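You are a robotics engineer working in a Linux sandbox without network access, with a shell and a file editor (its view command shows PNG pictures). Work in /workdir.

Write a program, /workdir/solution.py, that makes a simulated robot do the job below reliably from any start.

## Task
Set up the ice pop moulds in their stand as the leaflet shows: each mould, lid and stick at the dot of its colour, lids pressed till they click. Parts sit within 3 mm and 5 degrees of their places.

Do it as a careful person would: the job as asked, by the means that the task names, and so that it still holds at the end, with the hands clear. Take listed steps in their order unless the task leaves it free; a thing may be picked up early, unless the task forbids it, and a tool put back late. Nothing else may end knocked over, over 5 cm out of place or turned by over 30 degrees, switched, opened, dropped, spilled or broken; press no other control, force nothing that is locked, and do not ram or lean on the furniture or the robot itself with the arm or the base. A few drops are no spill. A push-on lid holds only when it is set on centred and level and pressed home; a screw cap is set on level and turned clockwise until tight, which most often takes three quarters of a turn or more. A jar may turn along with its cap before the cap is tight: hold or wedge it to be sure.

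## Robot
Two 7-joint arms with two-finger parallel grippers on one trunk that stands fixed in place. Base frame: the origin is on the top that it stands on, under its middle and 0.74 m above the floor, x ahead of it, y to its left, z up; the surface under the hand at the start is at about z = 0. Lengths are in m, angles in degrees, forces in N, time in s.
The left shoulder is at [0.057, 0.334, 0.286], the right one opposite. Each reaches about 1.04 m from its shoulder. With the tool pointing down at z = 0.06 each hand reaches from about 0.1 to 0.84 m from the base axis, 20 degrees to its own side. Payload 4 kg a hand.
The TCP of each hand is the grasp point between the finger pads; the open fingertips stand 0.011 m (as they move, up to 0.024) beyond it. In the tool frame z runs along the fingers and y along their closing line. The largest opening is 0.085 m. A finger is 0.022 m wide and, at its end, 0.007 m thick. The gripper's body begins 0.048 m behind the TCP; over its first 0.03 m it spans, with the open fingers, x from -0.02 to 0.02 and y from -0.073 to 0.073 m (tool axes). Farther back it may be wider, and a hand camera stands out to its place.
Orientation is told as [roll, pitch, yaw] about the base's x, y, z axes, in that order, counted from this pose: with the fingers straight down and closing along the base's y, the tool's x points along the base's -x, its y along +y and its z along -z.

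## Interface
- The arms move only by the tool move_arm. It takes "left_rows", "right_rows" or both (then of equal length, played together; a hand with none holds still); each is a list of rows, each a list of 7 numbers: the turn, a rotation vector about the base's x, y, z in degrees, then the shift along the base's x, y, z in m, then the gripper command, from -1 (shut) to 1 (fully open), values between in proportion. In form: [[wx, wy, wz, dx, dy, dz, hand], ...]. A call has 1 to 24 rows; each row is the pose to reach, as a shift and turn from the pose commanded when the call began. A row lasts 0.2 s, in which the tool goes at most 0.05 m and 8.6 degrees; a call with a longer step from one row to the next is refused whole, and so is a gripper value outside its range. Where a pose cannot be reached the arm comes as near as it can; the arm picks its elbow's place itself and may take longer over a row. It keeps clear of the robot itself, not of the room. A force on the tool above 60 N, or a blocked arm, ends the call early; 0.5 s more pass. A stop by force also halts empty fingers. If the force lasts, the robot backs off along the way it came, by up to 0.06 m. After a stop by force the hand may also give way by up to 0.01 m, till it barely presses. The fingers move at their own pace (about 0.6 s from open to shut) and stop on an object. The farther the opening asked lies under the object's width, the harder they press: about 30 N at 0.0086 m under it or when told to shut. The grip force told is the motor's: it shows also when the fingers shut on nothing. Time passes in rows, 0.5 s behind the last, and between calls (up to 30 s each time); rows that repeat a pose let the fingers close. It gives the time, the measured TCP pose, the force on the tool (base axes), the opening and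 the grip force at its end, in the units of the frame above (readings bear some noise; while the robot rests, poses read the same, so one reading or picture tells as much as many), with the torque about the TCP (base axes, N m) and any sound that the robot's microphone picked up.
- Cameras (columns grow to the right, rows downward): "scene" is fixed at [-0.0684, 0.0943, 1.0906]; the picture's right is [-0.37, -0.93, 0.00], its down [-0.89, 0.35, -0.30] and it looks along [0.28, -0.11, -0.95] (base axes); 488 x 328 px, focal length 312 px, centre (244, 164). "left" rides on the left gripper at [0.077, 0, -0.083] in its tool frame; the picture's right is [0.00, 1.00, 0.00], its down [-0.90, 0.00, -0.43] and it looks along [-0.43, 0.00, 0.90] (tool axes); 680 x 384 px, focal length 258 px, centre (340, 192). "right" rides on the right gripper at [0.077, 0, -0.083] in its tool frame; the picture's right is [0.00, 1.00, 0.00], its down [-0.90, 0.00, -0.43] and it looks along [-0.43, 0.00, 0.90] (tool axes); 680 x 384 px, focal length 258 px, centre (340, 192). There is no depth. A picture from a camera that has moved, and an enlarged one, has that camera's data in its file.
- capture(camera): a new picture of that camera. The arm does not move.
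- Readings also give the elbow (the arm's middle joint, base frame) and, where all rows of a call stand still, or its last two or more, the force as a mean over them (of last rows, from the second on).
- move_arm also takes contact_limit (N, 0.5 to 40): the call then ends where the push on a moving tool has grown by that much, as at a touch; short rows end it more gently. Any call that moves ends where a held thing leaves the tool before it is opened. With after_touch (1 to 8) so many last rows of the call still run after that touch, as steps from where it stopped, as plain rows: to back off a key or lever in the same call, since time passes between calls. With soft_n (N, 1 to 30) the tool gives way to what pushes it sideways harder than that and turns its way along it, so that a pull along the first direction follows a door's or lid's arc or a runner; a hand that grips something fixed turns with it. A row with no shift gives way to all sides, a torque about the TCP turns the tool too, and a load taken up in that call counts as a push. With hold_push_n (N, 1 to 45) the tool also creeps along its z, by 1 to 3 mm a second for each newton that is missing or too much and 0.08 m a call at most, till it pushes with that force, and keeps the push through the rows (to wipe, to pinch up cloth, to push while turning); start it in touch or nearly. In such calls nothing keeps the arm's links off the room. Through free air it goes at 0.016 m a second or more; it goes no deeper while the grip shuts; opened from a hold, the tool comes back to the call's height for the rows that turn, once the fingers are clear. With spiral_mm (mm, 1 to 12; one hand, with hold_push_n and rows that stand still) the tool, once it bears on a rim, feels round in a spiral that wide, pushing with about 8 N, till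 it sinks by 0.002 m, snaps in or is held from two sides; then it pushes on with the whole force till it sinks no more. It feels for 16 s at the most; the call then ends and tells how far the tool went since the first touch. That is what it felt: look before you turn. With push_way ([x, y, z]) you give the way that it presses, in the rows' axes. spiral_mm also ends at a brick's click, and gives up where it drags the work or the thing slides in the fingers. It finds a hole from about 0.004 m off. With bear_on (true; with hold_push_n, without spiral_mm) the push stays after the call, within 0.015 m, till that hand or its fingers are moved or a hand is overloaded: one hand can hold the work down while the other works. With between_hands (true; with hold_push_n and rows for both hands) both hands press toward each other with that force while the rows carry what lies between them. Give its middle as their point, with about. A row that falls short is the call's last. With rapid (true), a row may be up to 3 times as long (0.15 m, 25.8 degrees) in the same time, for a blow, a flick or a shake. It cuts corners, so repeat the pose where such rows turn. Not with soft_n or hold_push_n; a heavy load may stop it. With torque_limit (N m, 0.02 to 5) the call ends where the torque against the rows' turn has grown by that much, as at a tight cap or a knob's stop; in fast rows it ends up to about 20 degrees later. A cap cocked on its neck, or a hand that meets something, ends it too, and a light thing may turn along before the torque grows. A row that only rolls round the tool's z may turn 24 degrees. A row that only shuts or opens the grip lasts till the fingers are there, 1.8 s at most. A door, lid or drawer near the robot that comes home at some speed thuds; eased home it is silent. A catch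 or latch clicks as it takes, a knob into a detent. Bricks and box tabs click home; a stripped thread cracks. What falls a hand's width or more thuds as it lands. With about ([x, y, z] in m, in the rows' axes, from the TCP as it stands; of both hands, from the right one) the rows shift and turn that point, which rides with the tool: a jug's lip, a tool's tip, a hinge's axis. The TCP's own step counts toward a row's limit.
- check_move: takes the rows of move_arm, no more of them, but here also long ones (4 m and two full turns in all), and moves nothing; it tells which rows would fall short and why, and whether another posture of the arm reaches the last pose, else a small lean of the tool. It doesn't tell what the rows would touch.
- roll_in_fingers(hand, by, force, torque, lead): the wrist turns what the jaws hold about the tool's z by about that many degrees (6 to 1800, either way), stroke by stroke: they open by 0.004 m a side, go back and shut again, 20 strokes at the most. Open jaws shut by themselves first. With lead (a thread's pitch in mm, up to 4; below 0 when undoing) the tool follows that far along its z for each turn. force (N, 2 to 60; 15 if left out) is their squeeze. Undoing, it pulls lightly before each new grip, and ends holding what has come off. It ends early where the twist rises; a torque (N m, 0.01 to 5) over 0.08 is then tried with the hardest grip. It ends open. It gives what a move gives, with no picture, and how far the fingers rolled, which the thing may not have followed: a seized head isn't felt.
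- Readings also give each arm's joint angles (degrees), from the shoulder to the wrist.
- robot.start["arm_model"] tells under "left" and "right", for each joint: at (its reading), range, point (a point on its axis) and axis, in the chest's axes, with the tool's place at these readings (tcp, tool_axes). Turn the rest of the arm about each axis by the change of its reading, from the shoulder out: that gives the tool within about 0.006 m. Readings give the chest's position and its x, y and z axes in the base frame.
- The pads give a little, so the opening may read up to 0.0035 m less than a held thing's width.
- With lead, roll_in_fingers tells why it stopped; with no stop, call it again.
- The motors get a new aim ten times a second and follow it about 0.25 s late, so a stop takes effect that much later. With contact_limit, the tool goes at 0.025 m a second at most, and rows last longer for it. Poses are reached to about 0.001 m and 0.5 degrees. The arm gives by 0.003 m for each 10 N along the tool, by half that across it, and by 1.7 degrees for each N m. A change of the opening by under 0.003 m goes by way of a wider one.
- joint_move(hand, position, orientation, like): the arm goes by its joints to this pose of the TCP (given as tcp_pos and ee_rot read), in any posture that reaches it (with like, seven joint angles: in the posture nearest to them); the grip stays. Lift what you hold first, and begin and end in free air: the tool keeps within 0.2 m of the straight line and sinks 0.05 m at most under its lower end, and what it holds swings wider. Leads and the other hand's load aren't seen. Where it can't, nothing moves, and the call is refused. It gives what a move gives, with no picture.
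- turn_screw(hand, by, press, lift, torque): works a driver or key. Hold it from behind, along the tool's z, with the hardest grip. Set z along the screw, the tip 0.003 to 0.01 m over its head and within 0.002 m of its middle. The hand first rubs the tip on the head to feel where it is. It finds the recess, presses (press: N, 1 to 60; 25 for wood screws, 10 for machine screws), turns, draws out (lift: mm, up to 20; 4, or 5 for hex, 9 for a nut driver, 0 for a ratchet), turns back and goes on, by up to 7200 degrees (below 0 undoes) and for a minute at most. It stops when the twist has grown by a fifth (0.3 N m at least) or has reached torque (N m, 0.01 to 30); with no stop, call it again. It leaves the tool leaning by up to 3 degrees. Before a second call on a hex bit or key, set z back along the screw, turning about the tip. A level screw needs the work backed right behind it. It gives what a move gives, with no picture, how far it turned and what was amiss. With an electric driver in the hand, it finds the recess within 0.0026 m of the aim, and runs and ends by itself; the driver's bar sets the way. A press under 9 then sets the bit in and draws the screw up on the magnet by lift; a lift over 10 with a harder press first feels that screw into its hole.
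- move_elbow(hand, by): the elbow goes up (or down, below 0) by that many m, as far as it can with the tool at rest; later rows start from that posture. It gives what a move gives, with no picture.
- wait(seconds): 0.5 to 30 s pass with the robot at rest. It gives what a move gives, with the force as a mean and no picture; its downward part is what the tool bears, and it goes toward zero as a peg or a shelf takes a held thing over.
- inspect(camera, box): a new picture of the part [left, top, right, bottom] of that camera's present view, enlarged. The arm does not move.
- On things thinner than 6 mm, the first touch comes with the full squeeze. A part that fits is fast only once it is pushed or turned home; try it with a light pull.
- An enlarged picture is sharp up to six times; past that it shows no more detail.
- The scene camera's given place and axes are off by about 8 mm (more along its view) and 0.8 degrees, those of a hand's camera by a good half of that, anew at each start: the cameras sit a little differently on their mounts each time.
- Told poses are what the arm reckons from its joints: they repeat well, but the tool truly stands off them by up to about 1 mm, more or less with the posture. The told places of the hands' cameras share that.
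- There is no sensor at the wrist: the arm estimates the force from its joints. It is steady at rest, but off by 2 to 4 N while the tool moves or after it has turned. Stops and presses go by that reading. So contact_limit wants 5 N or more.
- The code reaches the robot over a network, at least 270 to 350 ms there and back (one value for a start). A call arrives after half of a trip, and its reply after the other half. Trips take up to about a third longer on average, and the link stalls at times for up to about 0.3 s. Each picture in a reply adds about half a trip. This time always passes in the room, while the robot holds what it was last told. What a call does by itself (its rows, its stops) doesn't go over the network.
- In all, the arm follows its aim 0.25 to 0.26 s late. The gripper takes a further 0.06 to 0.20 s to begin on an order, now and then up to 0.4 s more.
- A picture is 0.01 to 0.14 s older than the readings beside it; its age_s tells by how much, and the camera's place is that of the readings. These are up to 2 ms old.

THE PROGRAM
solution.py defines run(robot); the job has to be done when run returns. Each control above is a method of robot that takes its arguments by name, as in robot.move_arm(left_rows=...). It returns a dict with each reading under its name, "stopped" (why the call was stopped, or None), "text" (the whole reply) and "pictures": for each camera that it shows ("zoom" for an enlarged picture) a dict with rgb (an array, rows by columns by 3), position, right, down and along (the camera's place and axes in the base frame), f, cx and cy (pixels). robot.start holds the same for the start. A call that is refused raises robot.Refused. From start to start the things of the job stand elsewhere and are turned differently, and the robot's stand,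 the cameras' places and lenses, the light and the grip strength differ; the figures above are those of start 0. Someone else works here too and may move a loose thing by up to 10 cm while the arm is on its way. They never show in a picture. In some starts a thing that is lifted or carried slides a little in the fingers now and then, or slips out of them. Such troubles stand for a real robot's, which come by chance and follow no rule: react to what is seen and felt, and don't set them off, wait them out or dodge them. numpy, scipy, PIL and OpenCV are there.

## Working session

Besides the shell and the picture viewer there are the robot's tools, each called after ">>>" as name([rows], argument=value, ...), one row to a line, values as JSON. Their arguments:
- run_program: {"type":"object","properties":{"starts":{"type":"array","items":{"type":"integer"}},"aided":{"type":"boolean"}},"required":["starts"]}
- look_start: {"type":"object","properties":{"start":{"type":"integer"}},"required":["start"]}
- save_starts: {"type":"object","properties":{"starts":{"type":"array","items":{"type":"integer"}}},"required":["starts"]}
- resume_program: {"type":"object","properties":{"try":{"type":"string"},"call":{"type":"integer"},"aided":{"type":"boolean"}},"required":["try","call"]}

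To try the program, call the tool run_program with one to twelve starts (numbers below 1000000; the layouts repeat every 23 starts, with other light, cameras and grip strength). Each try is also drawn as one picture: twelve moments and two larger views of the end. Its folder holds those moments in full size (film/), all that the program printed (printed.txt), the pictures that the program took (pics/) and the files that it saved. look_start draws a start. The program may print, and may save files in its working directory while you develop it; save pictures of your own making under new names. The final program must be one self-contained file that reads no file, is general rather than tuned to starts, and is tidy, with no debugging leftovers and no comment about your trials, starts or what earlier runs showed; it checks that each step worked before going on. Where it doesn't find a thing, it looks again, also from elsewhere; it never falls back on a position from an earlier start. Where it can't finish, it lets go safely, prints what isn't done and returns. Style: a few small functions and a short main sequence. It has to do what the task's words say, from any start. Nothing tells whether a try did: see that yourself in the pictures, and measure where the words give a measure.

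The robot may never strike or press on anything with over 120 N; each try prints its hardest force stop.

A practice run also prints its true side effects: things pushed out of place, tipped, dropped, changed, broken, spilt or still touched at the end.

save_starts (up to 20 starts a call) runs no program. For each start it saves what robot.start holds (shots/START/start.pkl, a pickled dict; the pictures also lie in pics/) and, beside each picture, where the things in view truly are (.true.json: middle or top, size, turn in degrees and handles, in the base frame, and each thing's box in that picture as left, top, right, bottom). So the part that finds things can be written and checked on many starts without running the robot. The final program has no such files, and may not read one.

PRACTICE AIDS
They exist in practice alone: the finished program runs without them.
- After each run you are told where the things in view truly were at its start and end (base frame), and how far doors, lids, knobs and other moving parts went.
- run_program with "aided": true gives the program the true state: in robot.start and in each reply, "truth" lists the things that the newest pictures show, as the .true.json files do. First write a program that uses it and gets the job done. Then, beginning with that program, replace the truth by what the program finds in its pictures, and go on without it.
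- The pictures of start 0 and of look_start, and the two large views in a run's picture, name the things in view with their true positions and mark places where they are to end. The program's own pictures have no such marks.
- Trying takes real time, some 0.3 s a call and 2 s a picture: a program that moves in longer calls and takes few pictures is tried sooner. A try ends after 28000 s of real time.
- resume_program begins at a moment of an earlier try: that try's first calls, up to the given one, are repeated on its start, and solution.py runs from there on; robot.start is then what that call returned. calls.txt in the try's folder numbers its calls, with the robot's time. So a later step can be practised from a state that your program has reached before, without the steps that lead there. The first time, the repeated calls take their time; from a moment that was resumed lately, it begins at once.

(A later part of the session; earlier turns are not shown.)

```bash
cd /workdir; cat src/a_geometry.py src/b_parts.py src/c_fit.py
```

```text
import collections
import contextlib
import functools
import itertools

import cv2
import numpy as np
from scipy.ndimage import gaussian_filter, gaussian_filter1d, maximum_filter1d
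from scipy.optimize import linear_sum_assignment
from scipy.spatial import ConvexHull
from scipy.spatial.transform import Rotation

MM = 0.001
DEG = np.pi / 180
UP = np.array([0.0, 0.0, 1.0])
DOWN = np.diag([-1.0, 1.0, -1.0, 1.0])


# ---------------------------------------------------------------- poses

def shift(x=0.0, y=0.0, z=0.0):
    pose = np.eye(4)
    pose[:3, 3] = x, y, z
    return pose


def turn(axis, degrees):
    pose = np.eye(4)
    pose[:3, :3] = Rotation.from_euler(axis, degrees, degrees=True).as_matrix()
    return pose


def nudge(step):
    """The pose of a shift (m) followed by a rotation vector (rad)."""
    pose = shift(*step[:3])
    pose[:3, :3] = cv2.Rodrigues(np.array(step[3:], float))[0]
    return pose


def step_of(pose):
    return np.r_[pose[:3, 3], Rotation.from_matrix(pose[:3, :3]).as_rotvec()]


def inv(pose):
    return np.linalg.inv(pose)


def apply(pose, points):
    return points @ pose[:3, :3].T + pose[:3, 3]


def unit(vectors):
    return vectors / (np.linalg.norm(vectors, axis=-1, keepdims=True) + 1e-12)


def raised(pose, height, way=UP):
    return shift(*height * way) @ pose


def yaw_of(pose):
    return np.arctan2(pose[1, 0], pose[0, 0]) / DEG


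def levelled(pose, height):
    return shift(*pose[:2, 3], height) @ turn("z", yaw_of(pose))


def tilt_of(pose):
    return np.arccos(np.clip(pose[2, 2], -1, 1)) / DEG


def gap(a, b):
    """Distance (m) and angle (degrees) between two poses."""
    step = step_of(inv(a) @ b)
    return np.linalg.norm(step[:3]), np.linalg.norm(step[3:]) / DEG


# ---------------------------------------------------------------- shapes

def ring(z, size_x, size_y, radius=0.0, x=0.0, y=0.0):
    """Corners of a level rounded rectangle that is given in mm."""
    count = 1 if radius == 0 else 3 if 2 * radius < min(size_x, size_y) else 6
    points = []
    for quarter, (sx, sy) in enumerate([(1, 1), (-1, 1), (-1, -1), (1, -1)]):
        share = np.linspace(0, 1, count) if count == 3 else (np.arange(count) + 0.5) / count
        for angle in (quarter + share) * np.pi / 2:
            points.append([x + sx * (size_x / 2 - radius) + radius * np.cos(angle),
                           y + sy * (size_y / 2 - radius) + radius * np.sin(angle), z])
    return np.array(points) * MM


class Solid:
    """A convex body between two rings; `rims` tells which of them show as edges."""

    def __init__(self, low, high, rims=(True, True)):
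        self.low, self.high, self.rims = low, high, rims
        self.points = np.vstack([low, high])
        self.planes = np.unique(ConvexHull(self.points).equations.round(7), axis=0)
        normals = unit(np.cross(np.roll(low, -1, axis=0) - low, high - low))
        self.sides = normals * np.sign(((low - self.points.mean(0)) * normals).sum(1))[:, None]

    def outline(self, eye):
        """The side edges that form the outline as seen from `eye`."""
        facing = ((eye - self.low) * self.sides).sum(1) > 0
        edges = facing != np.roll(facing, 1)
        return self.low[edges], self.high[edges]

    def hides(self, eye, points, margin):
        near = self.planes[:, :3] @ eye + self.planes[:, 3] - margin
        far = points @ self.planes[:, :3].T + self.planes[:, 3] - margin
        crossing = near / np.where(near == far, 1e-12, near - far)
        enter = np.where(near > 0, np.where(far < 0, crossing, 2.0), 0.0).max(1)
        leave = np.where((near <= 0) & (far > 0), crossing, 1.0).min(1)
        return enter < leave


def block(z0, z1, size_x, size_y, radius=0.0, x=0.0, y=0.0, rims=(True, True)):
    return Solid(ring(z0, size_x, size_y, radius, x, y), ring(z1, size_x, size_y, radius, x, y), rims)


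def along(starts, ends, spacing):
    """Evenly spread points on line segments, with the segments' directions."""
    counts = np.maximum(1, np.round(np.linalg.norm(ends - starts, axis=1) / spacing)).astype(int)
    which = np.repeat(np.arange(len(counts)), counts)
    share = np.concatenate([(np.arange(n) + 0.5) / n for n in counts] + [[]])
    return starts[which] + share[:, None] * (ends - starts)[which], unit(ends - starts)[which]


class Shape:
    """A thing as convex solids, with `marks`: the rings of holes and prints on its top faces."""

    def __init__(self, solids, marks=(), spacing=1.2 * MM):
        self.solids, self.marks, self.spacing = solids, list(marks), spacing
        self.points = np.vstack([s.points for s in solids])
        self.middle = (self.points.min(0) + self.points.max(0)) / 2
        self.half = np.ptp(self.points, axis=0) / 2
        self.radius = np.linalg.norm(self.half)
        rings = [r for s in solids for r, shows in zip((s.low, s.high), s.rims) if shows] + self.marks
        self.rims = along(np.vstack(rings), np.vstack([np.roll(r, -1, axis=0) for r in rings]), spacing)

    def hides(self, eye, points, margin):
        return np.any([s.hides(eye, points, margin) for s in self.solids], axis=0)

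    def distance(self, points):
        """How far the points lie outside the shape, at the least; below zero inside it."""
        return np.min([(points @ s.planes[:, :3].T + s.planes[:, 3]).max(-1) for s in self.solids], axis=0)

    def lowest(self, pose):
        return apply(pose, self.points)[:, 2].min()

    def edges(self, eye):
        """Points on the edges that are visible from `eye`, and the edges' directions."""
        sides = [along(*s.outline(eye), 1.5 * self.spacing) for s in self.solids]
        points, directions = (np.vstack(column) for column in zip(self.rims, *sides))
        free = ~self.hides(eye, points + unit(eye - points) * 0.4 * MM, -0.02 * MM)
        return points[free], directions[free]

    def skin(self):
        """Points all over the surface; the thinner a solid, the closer they lie."""
        points = []
        for s in self.solids:
            spacing = np.clip(0.45 * np.ptp(s.points, axis=0).min(), 6 * MM, 18 * MM)
            for share in np.linspace(0, 1, int(np.linalg.norm(s.high - s.low, axis=1).max() / spacing) + 2):
                level = s.low + share * (s.high - s.low)
                points += [level, along(level, np.roll(level, -1, axis=0), spacing)[0], level.mean(0)]
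        return np.vstack(points)

    def core(self):
        """Points spread through the inside."""
        volumes, random = np.array([ConvexHull(s.points).volume for s in self.solids]), np.random.default_rng(0)
        points = []
        for s in random.choice(self.solids, 150, p=volumes / volumes.sum()):
            level = s.low + random.uniform(0.1, 0.9) * (s.high - s.low)
            rim = random.dirichlet([1, 1]) @ np.roll(level, random.integers(len(level)), axis=0)[:2]
            points.append(level.mean(0) + 0.85 * np.sqrt(random.uniform()) * (rim - level.mean(0)))
        return np.array(points)


def joined(bodies):
    """One shape made of (shape, pose) pairs."""
    return Shape([Solid(apply(pose, s.low), apply(pose, s.high), s.rims) for shape, pose in bodies for s in shape.solids],
                 [apply(pose, mark) for shape, pose in bodies for mark in shape.marks], 3 * MM)


# ---------------------------------------------------------------- the things of the job (mm)

COLOURS = ("red", "orange", "yellow", "green", "blue", "purple")
SLOT_X = [46.0 * (i - 2.5) for i in range(6)]
POST_X, POST_Y = (-150.0, 150.0), 4.0


def post(x):
    return [block(8, 74, 16, 16, 8, x, POST_Y, rims=(False, True)),
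            block(74, 83.5, 9.2, 9.2, 4.6, x, POST_Y, rims=(False, False)),
            Solid(ring(83.5, 9.2, 9.2, 4.6, x, POST_Y), ring(86, 6, 6, 3, x, POST_Y), (False, True))]


STAND = Shape([block(0, 6.5, 332, 92, rims=(False, True)), *post(POST_X[0]), *post(POST_X[1])],
              [ring(8.2, 16.3, 16.3, 8.15, x, -35) for x in SLOT_X], 3 * MM)
PLATE = Shape([block(0, 9, 324, 58, rims=(False, True))],
              [ring(9, 25.6, 45.6, x=x) for x in SLOT_X] + [ring(9, 10.2, 10.2, 5.1, x) for x in POST_X], 3 * MM)
MOULD = Shape([Solid(ring(0, 19.5, 38.3, 3), ring(72, 24.1, 43.6, 3), (True, False)), block(72, 84, 29, 50, 3.6)],
              [ring(84, 19.4, 39.4, 1.8)])
LID = Shape([block(0, 6, 18.5, 37.5, 2, rims=(True, False)), block(6, 10, 29, 50, 3),
             block(10, 22, 14, 24, 2.8, rims=(False, True))], [ring(22, 7, 14.4, 0.8)], 0.9 * MM)
STICK = Shape([Solid(ring(0, 1, 5.7), ring(4, 2.1, 9.7), (True, False)),
               block(4, 74, 2.1, 9.7, rims=(False, False)), block(74, 77, 10, 20, 2),
               block(77, 105.5, 6.4, 14, 2, rims=(False, False)),
               Solid(ring(105.5, 6.4, 14, 2), ring(110, 5, 9.8, 1.5), (False, True))], (), 0.9 * MM)
BLOCK = Shape([block(0, 38.5, 217, 40.4, rims=(False, True))], (), 3 * MM)
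LEAFLET = Shape([Solid(ring(0, 421, 1), ring(264, 421, 1, y=149))], (), 8 * MM)

DOT = Shape([block(8, 8.4, 17, 17, 8.5, y=-35 - POST_Y)])
DOTS = np.array([[x, -35, 8.2] for x in SLOT_X]) * MM
STICK_BEDS = [shift(x * MM, 0, 5 * MM) for x in np.linspace(-91.5, 91.5, 6)]


# ---------------------------------------------------------------- the robot's own bodies (mm)

MOUNT = shift(0.0769, 0, -0.0833) @ turn("y", -25.5) @ turn("z", 90)
FULL_OPENING = 0.085
HAND_BACK = Shape([block(-165, -90, 78, 78, 39), block(-116, -75, 66, 28, x=66), block(-120, -75, 30, 44, x=-45),
                   block(-166, -129, 52, 92, x=55)])
BALL = Shape([block(-50, 50, 110, 110, 55)])
COLUMNS = [(Shape([block(0, 125, 110, 110, 55), block(125, 1100, 44, 44, 22)]), np.eye(4)),
           *[(Shape([block(0, 150, 116, 116, 58), block(150, 345, 124, 124, 62)]), shift(0.06, y)) for y in (0.33, -0.33)]]


def tip_reach(opening):
    """How far the fingertips stand beyond the TCP; they swing on an arc."""
    return 0.0244 + np.sqrt(0.05715 ** 2 - (opening / 2 - 0.0065) ** 2) - 0.05715


def pads(opening, layers=((0, 1.55), (1.55, 6.6))):
    """The two finger pads, each a rubber layer on a plate with rounded tips."""
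    solids, middle = [], tip_reach(opening) / MM - 18.75
    for side, layer in itertools.product((-1, 1), layers):
        faces = [np.vstack([ring(side * (opening / MM / 2 + depth), 22, 37.5, radius, y=middle)[half]
                            for radius, half in ((4.4, slice(0, 6)), (0.1, slice(6, 12)))])[:, [0, 2, 1]]
                 for depth in layer]
        solids.append(Solid(*faces, (layer[0] == 0, True)))
    return Shape(solids)


@functools.lru_cache(None)
def fingers(opening_mm):
    """The fingers with their linkage, and the palm."""
    half, tip = opening_mm / 2, tip_reach(opening_mm * MM) / MM
    solids = [block(-90, -62, 40, 90), *pads(opening_mm * MM, [(0, 6.6)]).solids]
    for side in (-1, 1):
        solids += [block(tip - 37.5, tip - 6.5, 16, 6.4, y=side * (half + 9.8)),
                   block(tip - 57, tip - 35.5, 28, 32, y=side * (half + 16)),
                   Solid(ring(-66, 39, 60, y=side * 41), ring(tip - 46, 39, 32, y=side * (half + 17))),
                   block(-90, -66, 39, 40, y=side * 51)]
    return Shape(solids, (), 5 * MM)


# ---------------------------------------------------------------- pictures

WOOD, LIGHT, GREY, DARK, TABLE, OTHER = range(6, 12)
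HUES = [(-22, 13, 0.3), (13, 37, 0.4), (37, 75, 0.33), (85, 165, 0.27), (200, 235, 0.36), (245, 315, 0.25)]
TABLE_RGB = np.array([97.0, 112.0, 130.0])


class View:
    """A picture with its camera; `screens` are the (shape, pose) pairs that block its sight."""

    def __init__(self, picture):
        self.rgb = np.asarray(picture["rgb"])
        self.f = picture["f"]
        self.centre = np.array([picture["cx"], picture["cy"]]) - 0.5
        axes = np.array([picture["right"], picture["down"], picture["along"]], float).T
        self.told = shift(*picture["position"])
        self.told[:3, :3] = Rotation.from_matrix(axes).as_matrix()
        self.camera, self.tool = self.told, self.told @ inv(MOUNT)
        self.smooth = cv2.GaussianBlur(self.rgb.astype(np.float32), (0, 0), 0.8)
        self.screens, self.labels = [], None

    def classify(self, balance):
        """Labels each pixel with a part's colour, or as WOOD, LIGHT, GREY, DARK, TABLE or OTHER."""
        colours = cv2.GaussianBlur(self.rgb.astype(np.float32), (0, 0), 0.5) * np.float32(balance / 255)
        hue, saturation, value = cv2.split(cv2.cvtColor(colours, cv2.COLOR_RGB2HSV))
        hue = (hue + 30) % 360 - 30
        self.labels = np.full(hue.shape, OTHER, np.uint8)
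        self.labels[(abs(hue - 212) < 22) & (saturation > 0.15)] = TABLE
        self.labels[saturation < 0.17] = np.select([value > 0.5, value > 0.36], [LIGHT, GREY], DARK)[saturation < 0.17]
        for label, (low, high, least) in enumerate(HUES):
            self.labels[(hue >= low) & (hue < high) & (saturation > least) & (value > 0.1)] = label
        self.labels[(abs(hue - 33) < 4.5) & (abs(saturation - 0.38) < 0.14)] = WOOD

    def silhouette(self, bodies):
        """The pixels that some (shape, pose) pairs cover."""
        mask = np.zeros(self.rgb.shape[:2], np.uint8)
        frame = np.float32([[0, 0], [1, 0], [1, 1], [0, 1]]) * np.float32(mask.shape[::-1]) * 1.2 - 20
        for shape, pose in bodies:
            for solid in shape.solids:
                points = apply(pose, solid.points)
                depth = (points - self.camera[:3, 3]) @ self.camera[:3, 2] - 5 * MM
                i, j = np.nonzero((depth[:, None] > 0) & (depth <= 0))
                cuts = points[i] + (points[j] - points[i]) * (depth[i] / (depth[i] - depth[j]))[:, None]
                pixels = self.project(np.vstack([points[depth > 0], cuts]))
                if len(pixels):
                    hull = np.float32(cv2.convexHull(np.float32(pixels)))
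                    area, hull = cv2.intersectConvexConvex(hull, frame)
                    if area > 0:
                        cv2.fillConvexPoly(mask, np.rint(hull * 4).astype(np.int32), 1, shift=2)
        return mask > 0

    def project(self, points):
        local = apply(inv(self.camera), points)
        return self.f * local[..., :2] / np.maximum(local[..., 2:], 1e-3) + self.centre

    def holds(self, pixels, border=0):
        size = np.array(self.rgb.shape[1::-1])
        return ((pixels >= border) & (pixels <= size - 1 - border)).all(-1)

    def shows(self, points, screens=()):
        """Which of the points lie in the picture with nothing known in front of them."""
        eye, free = self.camera[:3, 3], self.holds(self.project(points), 3)
        rays = unit(points - eye)
        for shape, pose in [*self.screens, *screens]:
            near = free & (np.linalg.norm(np.cross(rays, apply(pose, shape.middle) - eye), axis=1) < shape.radius)
            if near.any():
                free[near] = ~shape.hides(apply(inv(pose), eye), apply(inv(pose), points[near]), 0.7 * MM)
        return free

    def labels_at(self, points, screens=()):
        columns, rows = np.rint(self.project(points[self.shows(points, screens)])).astype(int).T
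        return self.labels[rows, columns]

    def sample(self, image, pixels):
        pixels = pixels.astype(np.float32)
        return cv2.remap(image, pixels[..., 0], pixels[..., 1], cv2.INTER_LINEAR,
                         borderMode=cv2.BORDER_REPLICATE)


class Edges:
    """A shape's visible edge points in one view, and the picture's edges found across them."""

    def __init__(self, view, shape, pose, reach, screens=()):
        self.view = view
        eye = view.camera[:3, 3]
        points, directions = shape.edges(apply(inv(pose), eye))
        keep = view.shows(apply(pose, points), screens)
        self.points, directions = points[keep], directions[keep]
        self.pixels = view.project(apply(pose, self.points))
        tangents = unit(view.project(apply(pose, self.points + 0.2 * MM * directions)) - self.pixels)
        self.normals = tangents[:, ::-1] * [1, -1]
        self.scale = view.f / np.linalg.norm(apply(pose, shape.middle) - eye)
        self.span = int(np.clip(reach * self.scale, 3, 90)) + 2
        self.strength, self.places = self.peaks(tangents)

    def peaks(self, tangents):
        offsets = np.arange(-self.span, self.span + 1.0)
        if not len(self.points):
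            return np.zeros((2, 0, len(offsets)))
        lines = self.pixels[:, None] + offsets[:, None] * self.normals[:, None]
        stride = np.clip(0.4 * MM * self.scale, 0.7, 2.0)
        colours = np.mean([self.view.sample(self.view.smooth, lines + k * stride * tangents[:, None])
                           for k in (-1, 0, 1)], axis=0)
        slope = np.linalg.norm(np.gradient(colours, axis=1), axis=2)
        before, after = np.roll(slope, 1, axis=1), np.roll(slope, -1, axis=1)
        peak = (slope >= maximum_filter1d(slope, 3, axis=1)) & self.view.holds(lines, 1)
        peak[:, [0, -1]] = False
        fine = 0.5 * (after - before) / np.maximum(2 * slope - before - after, 1e-6)
        strength = slope ** 2 / (slope ** 2 + 3.0 ** 2) * (0.7 + 0.3 * np.minimum(slope / 20, 1))
        return np.where(peak, strength, 0.0), offsets + np.where(peak, fine, 0.0)

    def offsets(self, pose):
        """How far (pixels) each point lies off its starting place when the shape is at `pose`."""
        return ((self.view.project(apply(pose, self.points)) - self.pixels) * self.normals).sum(1)

    def slopes(self, pose, frame):
        """How the offsets change as the shape moves along and about the axes of `frame`."""
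        points, camera = apply(pose, self.points), self.view.camera
        local = apply(inv(camera), points)
        across = np.c_[self.normals, -(self.normals * local[:, :2]).sum(1) / local[:, 2]] * self.view.f / local[:, 2:]
        across = across @ camera[:3, :3].T @ frame[:3, :3]
        return np.c_[across, np.cross(apply(inv(frame), points), across)]

    def match(self, pose, blur):
        """For each point the distance (pixels) to the likeliest edge, and the trust in it."""
        misses = self.places - self.offsets(pose)[:, None]
        trust = self.strength * np.exp(-0.5 * (misses / max(blur * self.scale, 0.8)) ** 2)
        best = np.arange(len(misses)), trust.argmax(1)
        return misses[best], trust[best]

    def votes(self, pose, frame, steps, blur):
        """The support that the picture gives to each of many small steps from `pose`."""
        width = max(blur * self.scale, 0.8)
        field = np.minimum(gaussian_filter1d(self.strength, width, axis=1, mode="constant") * width * 2.5, 1)
        field[:, [0, -1]] = 0
        columns = np.float32(steps) @ np.float32(self.slopes(pose, frame).T) + (self.span + 0.5)
        columns = np.clip(columns, 0, 2 * self.span).astype(np.int32)
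        return np.float32(field).take(columns + np.arange(len(field)) * field.shape[1]).sum(1)


def fit(shape, pose, views, spread, search=None, screens=(), frame=None):
    """Lays the shape's edges on those of the views.

    Returns its pose and the share of its edges that matched, among those of the direction that matched worst.
    `spread` is how far the pose may stray and `search` how far to look first, both as three
    shifts (mm) and three turns (degrees) in `frame`, or else in the shape's own frame.
    """
    units = np.array([MM] * 3 + [DEG] * 3)
    frame = pose if frame is None else frame
    offset = inv(frame) @ pose
    if search is not None:
        search = np.array(search) * units
        arms = apply(offset, shape.points)
        travel = np.r_[search[:3], search[3:] * [np.abs(np.delete(arms, k, 1)).max() for k in range(3)]].max()
        count = 17 if np.count_nonzero(search) <= 3 else 9
        for zoom in (1.0, 3.0 / count):
            steps = np.stack(np.meshgrid(*[np.linspace(-s, s, count) * zoom if s else 0.0 for s in search]), -1)
            steps = steps.reshape(-1, 6)
            votes = sum(Edges(v, shape, frame @ offset, 1.5 * zoom * travel, screens)
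                        .votes(frame @ offset, frame, steps, zoom * travel / count) for v in views)
            frame = frame @ nudge(steps[np.argmax(votes - 1e-3 * np.linalg.norm(steps, axis=1))])
    start, stiffness = frame, 1 / np.maximum(np.array(spread) * units, 1e-7) ** 2
    for blurs in ([0.8, 0.8, 0.6, 0.5], [0.4, 0.3, 0.3, 0.2]):
        edges = [Edges(v, shape, frame @ offset, 2.5 * MM, screens) for v in views]
        for blur in blurs:
            normal, pull = np.diag(stiffness), -stiffness * step_of(inv(start) @ frame)
            for e in edges:
                misses, trust = e.match(frame @ offset, blur * MM)
                slopes = e.slopes(frame @ offset, frame)
                weighted = slopes.T * trust / (1.0 + (0.5 * MM * e.scale) ** 2)
                normal, pull = normal + weighted @ slopes, pull + weighted @ misses
            frame = frame @ nudge(np.linalg.solve(normal, pull))
    matched = np.concatenate([e.match(frame @ offset, 0.35 * MM)[1] for e in edges]) > 0.3
    weights = (np.vstack([e.normals for e in edges]) @ ring(0, 2000, 2000, 1000)[:12, :2].T) ** 2
    return frame @ offset, (matched @ weights / np.maximum(weights.sum(0), 10)).min()


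def best_fit(fits):
    """The first of the (pose, share) pairs, unless it leaves doubt and a later one is clearly better."""
    best, bar = None, -1.0
    for pose, share in fits:
        if share > bar:
            best, bar = (pose, share), share + (0.06 if best is None else 0.0)
        if best[1] > 0.9:
            break
    return best


def fit_pads(view, opening):
    """The camera's true place on the hand, as a correction to its told pose, and the share that matched."""
    shape = pads(opening)
    pose, share = max((fit(shape, view.tool @ shift(x * MM, 0, z * MM), [view], [6, 6, 6, 0.6, 0.6, 0.6],
                           [5, 10, 5, 0, 0, 0]) for x in (-7, 0, 7) for z in (-7, 0, 7)), key=lambda f: f[1])
    return inv(view.told) @ view.tool @ inv(pose) @ view.told, share


def calibrate(correction, fixed, loose, views):
    """Refines a camera's correction by things of known pose and by things that lie on the table.

    `fixed` holds (shape, pose, view) triples and `loose` (shape, pose) pairs that `views` show.
    """
    start, poses = correction, [pose for _, pose in loose]
    spread = np.array([4, 4, 4, 0.5, 0.5, 0.5] + [50, 50, 0.3, 0.1, 0.1, 10] * len(loose))
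    stiffness = 1 / (spread * np.tile([MM] * 3 + [DEG] * 3, len(loose) + 1)) ** 2
    for blur in (2.5, 1.5, 1.0, 0.6, 0.4, 0.3):
        strayed = [inv(start) @ correction] + [inv(a) @ b for (_, a), b in zip(loose, poses)]
        normal, pull = np.diag(stiffness), -stiffness * np.concatenate([step_of(s) for s in strayed])
        sights = [(*sight, 0) for sight in fixed]
        sights += [(loose[i][0], pose, view, i + 1) for i, pose in enumerate(poses) for view in views]
        for shape, pose, view, index in sights:
            view.camera = view.told @ correction
            edges = Edges(view, shape, pose, 5 * MM)
            misses, trust = edges.match(pose, (blur if index else 0.3) * MM)
            slopes = np.zeros((len(misses), len(spread)))
            slopes[:, 6 * index:6 * index + 6] = edges.slopes(pose, pose)
            slopes[:, :6] = -edges.slopes(pose, view.camera)
            weighted = slopes.T * trust / (1.0 + (0.5 * MM * edges.scale) ** 2)
            normal, pull = normal + weighted @ slopes, pull + weighted @ misses
        steps = np.linalg.solve(normal, pull).reshape(-1, 6)
        correction = correction @ nudge(steps[0])
        poses = [pose @ nudge(step) for pose, step in zip(poses, steps[1:])]
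    return correction
```

```bash
cd /workdir; cat src/d_kin.py src/e_search.py src/f_hand.py
```

```text
# ---------------------------------------------------------------- the arms' geometry

SIDE = {"left": 1, "right": -1}
UPPER_ARM, FOREARM, HAND = 0.4208, 0.3143, 0.3095
JOINT_LIMITS = np.array([165, 115, 165, 141, 165, 112, 160])


def shoulder(side):
    return np.array([0.06, 0.33 * side, 0.285])


def rot(axis, degrees):
    c, s = np.cos(degrees * DEG), np.sin(degrees * DEG)
    return np.array([[c, 0, s], [0, 1, 0], [-s, 0, c]] if axis == "y" else [[c, -s, 0], [s, c, 0], [0, 0, 1]])


def forward(side, joints):
    """The tool's pose, and the places of shoulder, elbow and wrist, at these joint angles."""
    q = joints * [-side, 1, side, 1, side, 1, side]
    upper = rot("z", q[0]) @ rot("y", q[1])
    lower = upper @ rot("z", q[2]) @ rot("y", q[3])
    elbow = shoulder(side) + UPPER_ARM * upper[:, 2]
    wrist = elbow + FOREARM * lower[:, 2]
    tool = np.eye(4)
    tool[:3, :3] = lower @ rot("z", q[4]) @ rot("y", q[5]) @ rot("z", q[6] + 180)
    tool[:3, 3] = wrist + HAND * tool[:3, 2]
    return tool, np.array([shoulder(side), elbow, wrist])


def backward(side, tool, swivel=0.0):
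    """Joint angles for a tool pose, the elbow `swivel` degrees off upright; None if out of reach."""
    line = tool[:3, 3] - HAND * tool[:3, 2] - shoulder(side)
    length = np.linalg.norm(line)
    if not 0.2 < length < UPPER_ARM + FOREARM - 0.012:
        return None
    ahead = line / length
    aside = unit(np.cross(UP, ahead))
    outward = np.cos(swivel * DEG) * np.cross(ahead, aside) + np.sin(swivel * DEG) * aside
    cosine = (UPPER_ARM ** 2 + length ** 2 - FOREARM ** 2) / (2 * UPPER_ARM * length)
    upper = cosine * ahead + np.sqrt(1 - cosine ** 2) * outward
    sense = 1 if upper[:2] @ ahead[:2] >= 0 else -1
    q = [np.arctan2(sense * upper[1], sense * upper[0]) / DEG, sense * np.arccos(upper[2]) / DEG]
    frame = rot("z", q[0]) @ rot("y", q[1])
    for direction in (unit(line - UPPER_ARM * upper), tool[:3, 2]):
        x, y, z = frame.T @ direction
        q += [np.arctan2(y, x) / DEG, np.arccos(np.clip(z, -1, 1)) / DEG]
        frame = frame @ rot("z", q[-2]) @ rot("y", q[-1])
    x, y, _ = frame.T @ tool[:3, 0]
    joints = np.array(q + [np.arctan2(-y, -x) / DEG]) * [-side, 1, side, 1, side, 1, side]
    return joints if (np.abs(joints) <= JOINT_LIMITS).all() else None


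def joint_steps(start, end):
    return np.linspace(start, end, 2 + int(np.abs(end - start).max() / 4))[1:]


def upright_tool(x, y, z, yaw):
    return shift(x, y, z) @ turn("z", yaw) @ DOWN


# ---------------------------------------------------------------- finding things

SEARCH_AREA = (-0.06, 0.98, -0.76, 0.76)


class Thing:
    """A thing in the room; `paints` are the labels of its pixels, `pose` is None while it is not found."""

    def __init__(self, name, shape, paints):
        self.name, self.shape, self.paints = name, shape, paints
        self.pose = None

    def paint_seen(self, pose, views, screens):
        """The share of its inside that shows its paint at this pose, and the number of points in sight."""
        labels = np.concatenate([view.labels_at(apply(pose, self.shape.core), screens) for view in views])
        hits = np.isin(labels, self.paints)
        return hits.sum() / max(np.where(hits | (labels >= WOOD), 1, 0.4).sum(), 1), len(labels)


def paint_shares(views, masks, xs, ys, z, doubt=0.7):
    """For each point of a level grid, the share of the views that show a paint in line with it."""
    step, total = xs[1] - xs[0], 0
    for view, mask in zip(views, masks):
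        plane = inv(view.camera)[:3] @ np.array([[0, step, xs[0]], [step, 0, ys[0]], [0, 0, z], [0, 0, 1]])
        lens = np.array([[view.f, 0, view.centre[0]], [0, view.f, view.centre[1]], [0, 0, 1]])
        total = total + cv2.warpPerspective(mask, lens @ plane, (len(ys), len(xs)),
                                            flags=cv2.INTER_LINEAR | cv2.WARP_INVERSE_MAP)
    return total[..., 0] / (total[..., 1] + doubt)


def paint_masks(paints, views, screens):
    """For each view, where it shows the paints, and how much each pixel has to say on that."""
    masks = []
    for view in views:
        seen, hit = ~view.silhouette(view.screens + screens), np.isin(view.labels, paints)
        masks.append(np.float32(np.dstack([hit & seen, np.where(hit | (view.labels >= WOOD), 1, 0.4) * seen])))
    return masks


def stencils(shape, levels, step, yaws):
    """Level slices of a shape at each yaw, weighing +1 in all inside it and -1 in all around it."""
    reach = int(np.linalg.norm(shape.points[:, :2], axis=1).max() / step) + 4
    offsets = step * np.arange(-reach, reach + 1)
    points = np.stack(np.meshgrid(offsets, offsets, levels, indexing="ij"), -1)
    distance = shape.distance(points) / step
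    inside, around = np.clip(0.6 - distance, 0, 1), (distance > 1) & (distance < 3.5)
    weights = np.float32(inside / inside.sum() - around / around.sum())
    return np.array([cv2.warpAffine(weights, cv2.getRotationMatrix2D((reach, reach), yaw, 1), weights.shape[:2])
                     for yaw in yaws])


def likely_poses(thing, views, screens, outline):
    """The few poses, best first, at which a thing that stands on the table would account for its paint."""
    masks = paint_masks(thing.paints, views, screens)
    step = max(4 * MM, thing.shape.radius / 24)
    xs, ys = np.arange(*SEARCH_AREA[:2], step), np.arange(*SEARCH_AREA[2:], step)
    yaws = np.linspace(0, 360, 2 * int(2.4 * thing.shape.radius / step), endpoint=False)
    off_table = overhang(outline, np.stack(np.meshgrid(xs, ys, indexing="ij"), -1)) > 0.03 - 0.35 * thing.shape.radius
    height = 2 * thing.shape.half[2]
    levels = np.r_[height * np.linspace(0.07, 0.93, 5), height + 3 * step]
    shares = np.float32([paint_shares(views, masks, xs, ys, z) for z in levels])
    kernels = stencils(thing.shape, levels, step, yaws).transpose(0, 3, 1, 2)
    promise = sum(cv2.filter2D(s, -1, k, borderType=cv2.BORDER_CONSTANT) for s, k in zip(shares, kernels.mean(0)))
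    i, j = np.unravel_index(np.argsort(off_table - promise, axis=None)[:2000], promise.shape)
    padded = np.pad(shares, [(0, 0)] + [(kernels.shape[-1] // 2,) * 2] * 2)
    patches = np.lib.stride_tricks.sliding_window_view(padded, kernels.shape[1:])[0, i, j]
    scores = np.tensordot(patches, kernels, ([1, 2, 3], [1, 2, 3]))
    least, poses = max(0.7 * scores.max(), 0.12), []
    while len(poses) < 3 and scores.max() > least:
        n, k = np.unravel_index(scores.argmax(), scores.shape)
        poses.append(shift(xs[i[n]], ys[j[n]]) @ turn("z", yaws[k]))
        scores[np.hypot(i - i[n], j - j[n]) < 7] = -1
    return poses


def stray_paint(thing, views, screens, outline):
    """The few places, best first, at which the views agree on a thing's paint outside the `screens`."""
    masks = paint_masks(thing.paints, views, screens)
    xs, ys, zs = np.arange(*SEARCH_AREA[:2], 0.005), np.arange(*SEARCH_AREA[2:], 0.005), np.arange(0.004, 0.16, 0.007)
    grid = np.stack(np.meshgrid(xs, ys, zs, indexing="ij"), -1)
    shares = np.dstack([paint_shares(views, masks, xs, ys, z, 2.0) for z in zs])
    scores = gaussian_filter(shares ** 4, thing.shape.radius / 0.02, mode="constant")
    scores *= (overhang(outline, grid[:, :, :1]) < 0.03)
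    least, places = max(0.1 * scores.max(), 1e-4), []
    while len(places) < 3 and scores.max() > least:
        places.append(grid[np.unravel_index(scores.argmax(), scores.shape)])
        scores[np.linalg.norm(grid - places[-1], axis=-1) < 1.5 * thing.shape.radius] = 0
    return places


def tangent_planes(view, paints, screens, centre, radius):
    """Planes through the camera that enclose the patch of paint near `centre`, as rows (normal, offset)."""
    mask = np.uint8(paint_masks(paints, [view], screens)[0][..., 0])
    _, patches, stats, middles = cv2.connectedComponentsWithStats(cv2.morphologyEx(mask, cv2.MORPH_OPEN, None))
    eye = view.camera[:3, 3]
    near = np.linalg.norm(middles - view.project(centre), axis=1) < radius * view.f / np.linalg.norm(centre - eye)
    areas = np.r_[0, (stats[:, cv2.CC_STAT_AREA] * near)[1:]]
    if areas.max() < 100:
        return np.zeros((0, 4))
    pixels = np.argwhere((areas > 0.1 * areas.max())[patches])[:, ::-1] - view.centre
    directions = ring(0, 2000, 2000, 1000)[:, :2]
    normals = unit(np.c_[directions, -(pixels @ directions.T).max(0) / view.f]) @ view.camera[:3, :3].T
    return np.c_[normals, normals @ eye]


def enclosed_poses(shape, planes):
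    """A few unlike poses, best first, at which a shape touches the planes; where it is hidden it may pass them."""
    corners, normals = shape.points[ConvexHull(shape.points).vertices], planes[:, :3]

    def placed(turns):
        reach = np.max([turns.apply(corner) @ normals.T for corner in corners], axis=0)
        gaps, weights = planes[:, 3] - reach, np.ones_like(reach)
        for scale in (8 * MM, 3 * MM, 1.5 * MM):
            weighted = normals.T * weights[:, None]
            places = np.linalg.solve(weighted @ normals, weighted @ gaps[..., None])[..., 0]
            misses = gaps - places @ normals.T
            weights = np.where(misses > 0, 1.0, 0.5) / (1 + (misses / scale) ** 2)
        return places, (np.where(misses > 0, 1.0, 0.5) * np.log1p((misses / scale) ** 2)).sum(1)

    random = np.random.default_rng(0)
    turns = Rotation.from_quat(random.normal(size=(6000, 4)))
    errors = placed(turns)[1]
    for _ in range(8):
        best = turns[errors.argmin()]
        apart = np.minimum(*((turns.inv() * best * Rotation.from_euler("z", a)).magnitude() for a in (0, np.pi)))
        errors[apart < 35 * DEG] = np.inf
        for spread in (8, 4, 2, 1):
            trials = best * Rotation.from_rotvec(random.normal(0, spread * DEG, (150, 3)))
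            places, misfits = placed(trials)
            best = trials[misfits.argmin()]
        yield nudge(np.r_[places[misfits.argmin()], best.as_rotvec()])


def settle(shape, pose, views, reach, angle, screens=(), slack=1):
    """Fits a thing that lies on something level; it may be `reach` (mm) and `angle` off in that plane."""
    spread = [reach, reach, 0.7 * slack, 0.3 * slack, 0.3 * slack, angle]
    return fit(shape, pose, views, spread, [reach, reach, 0, 0, 0, angle], screens, levelled(pose, pose[2, 3]))


def best_match(thing, guesses, views, screens, angle=14.0):
    """The upright guess that the views bear out best, as fitted; None if they bear out none."""
    reach = max(7.0, thing.shape.radius / MM / 12)
    angle = min(angle, 1.2 * reach * MM / np.linalg.norm(thing.shape.half[:2]) / DEG)
    best, best_merit = None, 0.0
    for guess in guesses:
        if thing.paint_seen(guess, views, screens)[0] > 0.2:
            pose, share = settle(thing.shape, guess, views, reach, angle, screens)
            paint, count = thing.paint_seen(pose, views, screens)
            if share > 0.4 and paint > 0.33 and count > 60 and share * paint > best_merit:
                best, best_merit = levelled(pose, guess[2, 3]), share * paint
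    return best


def any_pose(thing, guess, views, screens, namesakes):
    """The pose of a thing that is near `guess` and may lie any way, from close views; None if it isn't there."""
    centre, radius = apply(guess, thing.shape.middle), thing.shape.radius + 0.02
    planes = [tangent_planes(view, thing.paints, namesakes, centre, radius) for view in views]
    guesses = list(enclosed_poses(thing.shape, np.vstack(planes))) if sum(len(p) > 0 for p in planes) > 1 else []
    best, best_merit = None, 0.0
    for pose in [guess, *guesses]:
        for search in ([3, 3, 3, 0, 0, 0], None):
            pose, share = fit(thing.shape, pose, views, [3, 3, 3, 6, 6, 6], search, screens,
                              pose @ shift(*thing.shape.middle))
        paint = thing.paint_seen(pose, views, screens)[0]
        if share > 0.6 and paint > 0.4 and thing.shape.lowest(pose) > -4 * MM and share * paint > best_merit:
            best, best_merit = pose, share * paint
    return best


def read_dots(stand_pose, views, screens):
    """For each colour the number of the slot that has its dot; None if the dots don't show clearly."""
    spots = np.vstack([ring(0, 7, 7, 3.5)[::3], [[0, 0, 0]]])
    votes = np.array([np.bincount(np.concatenate([v.labels_at(apply(stand_pose, dot + spots), screens)
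                                                  for v in views]), minlength=OTHER + 1)[:6] for dot in DOTS]).T
    colours, slots = linear_sum_assignment(-votes)
    return slots if (votes[colours, slots] > 0.6 * votes.sum(0)[slots] + 2).sum() >= 5 else None


def table_outline(views):
    """The sides of the table top as seen, as rows (a, b, c) with a x + b y + c below zero on it."""
    xs, ys = np.arange(-0.2, 1.1, 0.01), np.arange(-1.0, 1.0, 0.01)
    top = np.uint8(paint_shares(views, paint_masks([TABLE], views, COLUMNS), xs, ys, 0) > 0.45)
    i, j = np.nonzero(cv2.erode(top, np.ones((3, 3), np.uint8)))
    return ConvexHull(np.vstack([np.c_[xs[i], ys[j]], [[-0.1, 0.42], [-0.1, -0.42]]])).equations


def overhang(outline, points):
    """How far the points lie beyond the table's sides."""
    return (points[..., :2] @ outline[:, :2].T + outline[:, 2]).max(-1)


def colour_balance(views):
    """The gains that give the table top, which fills most of these views, its usual colour."""
    grid = np.stack(np.meshgrid(np.arange(0.1, 0.5, 0.01), np.arange(-0.45, 0.45, 0.01), 0), -1).reshape(-1, 3)
    colours = np.vstack([v.sample(v.smooth, v.project(grid)[:, None])[v.shows(grid), 0] for v in views])
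    usual = np.median(colours, axis=0)
    for _ in range(3):
        tint = np.linalg.norm(unit(colours) - unit(usual), axis=1)
        usual = np.median(colours[tint <= np.median(tint)], axis=0)
    return TABLE_RGB / usual


# ---------------------------------------------------------------- moving a hand

class Trouble(Exception):
    """A step did not work out; things have to be looked at and planned anew."""


class Refusal(Trouble):
    """The robot would not make a move."""


def spaced(poses, speed):
    """Poses one row apart along a path, with a soft start and stop."""
    steps = [step_of(inv(a) @ b) for a, b in zip(poses, poses[1:])]
    efforts = [max(np.linalg.norm(s[:3]) / 0.046, np.linalg.norm(s[3:]) / (8 * DEG), 1e-6) / speed for s in steps]
    marks = np.r_[0, np.cumsum(efforts)]
    count = int(np.ceil(marks[-1] + 1.2)) if marks[-1] > 0.4 else 1
    paces = np.minimum(1, 0.4 + 0.6 * np.minimum(np.arange(count), np.arange(count)[::-1]))
    result = []
    for mark in marks[-1] * np.cumsum(paces) / paces.sum():
        i = min(np.searchsorted(marks, mark, "right") - 1, len(steps) - 1)
        result.append(poses[i] @ nudge(steps[i] * (mark - marks[i]) / efforts[i]))
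    return result


class Hand:
    """One arm with its gripper and camera.

    `load` is the part that it holds, `held` that part's pose in the tool frame, `trail` the postures of its last route.
    """

    def __init__(self, robot, name):
        self.robot, self.name, self.side = robot, name, SIDE[name]
        self.correction, self.balance = np.eye(4), np.ones(3)
        self.grip, self.load, self.held, self.clicked, self.trail = 1.0, None, None, False, []
        self.lens = View(robot.start["pictures"][name])
        self.note(robot.start)

    def note(self, reply):
        self.pose = shift(*reply[self.name + "_tcp_pos"])
        self.pose[:3, :3] = Rotation.from_euler("xyz", reply[self.name + "_ee_rot"], degrees=True).as_matrix()
        self.pose = self.pose @ DOWN
        self.joints = np.array(reply[self.name + "_joint angles"])
        self.opening = reply[self.name + "_opening"]
        self.clicked |= any(line.startswith("heard") and ("snap" in line or "click" in line)
                            for line in reply["text"].splitlines())

    def call(self, control, **arguments):
        try:
            return getattr(self.robot, control)(**arguments)
        except self.robot.Refused as refusal:
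            raise Refusal(f"the robot refuses: {refusal}") from refusal

    def order(self, control, **arguments):
        """Calls a control that moves the arm; tells whether the arm got to the end unhindered."""
        reply = self.call(control, **arguments)
        self.note(reply)
        if "left the tool" in (reply["stopped"] or ""):
            raise Trouble("it slipped out of the fingers")
        return not reply["stopped"] and "out of reach" not in reply["text"]

    def rows(self, start, poses):
        turns = [Rotation.from_matrix(p[:3, :3] @ start[:3, :3].T).as_rotvec(degrees=True) for p in poses]
        return {self.name + "_rows": [[*map(float, np.r_[w, p[:3, 3] - start[:3, 3]]), self.grip]
                                      for w, p in zip(turns, poses)]}

    def follow(self, path, speed=1.0, **options):
        """Goes through the poses of `path`; tells whether it got to the end unhindered."""
        poses = [self.pose] + spaced([self.pose, *path], speed)
        for first in range(0, len(poses) - 1, 20):
            if not self.order("move_arm", **self.rows(poses[first], poses[first + 1:first + 21]), **options):
                return False
        self.pose = path[-1]
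        return True

    def go(self, path, **options):
        if not self.follow(path, **options):
            raise Trouble(f"the {self.name} hand was held up")

    def rise(self, height):
        self.follow([raised(self.pose, height)])

    def swing(self, joints):
        """Takes up a posture by moving the joints or, if the robot won't, by leading the tool the same way."""
        pose = forward(self.side, joints)[0] @ DOWN
        angles = Rotation.from_matrix(pose[:3, :3]).as_euler("xyz", degrees=True)
        try:
            if not self.order("joint_move", hand=self.name, position=pose[:3, 3].tolist(),
                              orientation=angles.tolist(), like=joints.tolist()):
                raise Trouble(f"the {self.name} hand was held up")
        except Refusal:
            self.go([forward(self.side, step)[0] for step in joint_steps(self.joints, joints)], speed=0.6)

    def set_opening(self, width):
        self.grip = float(np.clip(2 * width / FULL_OPENING - 1, -1, 1))
        self.follow([self.pose])

    def release(self, opening):
        """Opens the fingers and draws them back."""
        self.set_opening(opening)
        self.load = None
        self.follow([self.pose @ shift(z=-0.05)], speed=0.6)

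    def body(self):
        return fingers(round(self.opening / MM)), self.pose

    def skin(self):
        """Points all over the hand and its load, in the tool frame."""
        load = [apply(self.held, self.load.shape.skin)] if self.load else []
        return np.vstack([self.body()[0].skin, HAND_BACK.skin, *load])

    def box_around(self, points):
        self.lens.camera = self.pose @ MOUNT @ self.correction
        pixels, size = self.lens.project(points), np.array(self.lens.rgb.shape[1::-1])
        low, high = np.clip([pixels.min(0) - 14, pixels.max(0) + 14], 0, size)
        extent = size * np.clip(((high - low) / size).max(), 0.22, 1)
        corner = np.clip((low + high - extent) / 2, 0, size - extent)
        return [int(value) for value in np.r_[corner, corner + extent]]

    def look(self, points=None):
        """A new view, enlarged to the given points if there are any."""
        if points is None:
            view = View(self.call("capture", camera=self.name)["pictures"][self.name])
        else:
            view = View(self.call("inspect", camera=self.name, box=self.box_around(points))["pictures"]["zoom"])
        self.pose = view.tool
        view.camera, view.screens = view.told @ self.correction, [self.body()]
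        view.classify(self.balance)
        return view
```

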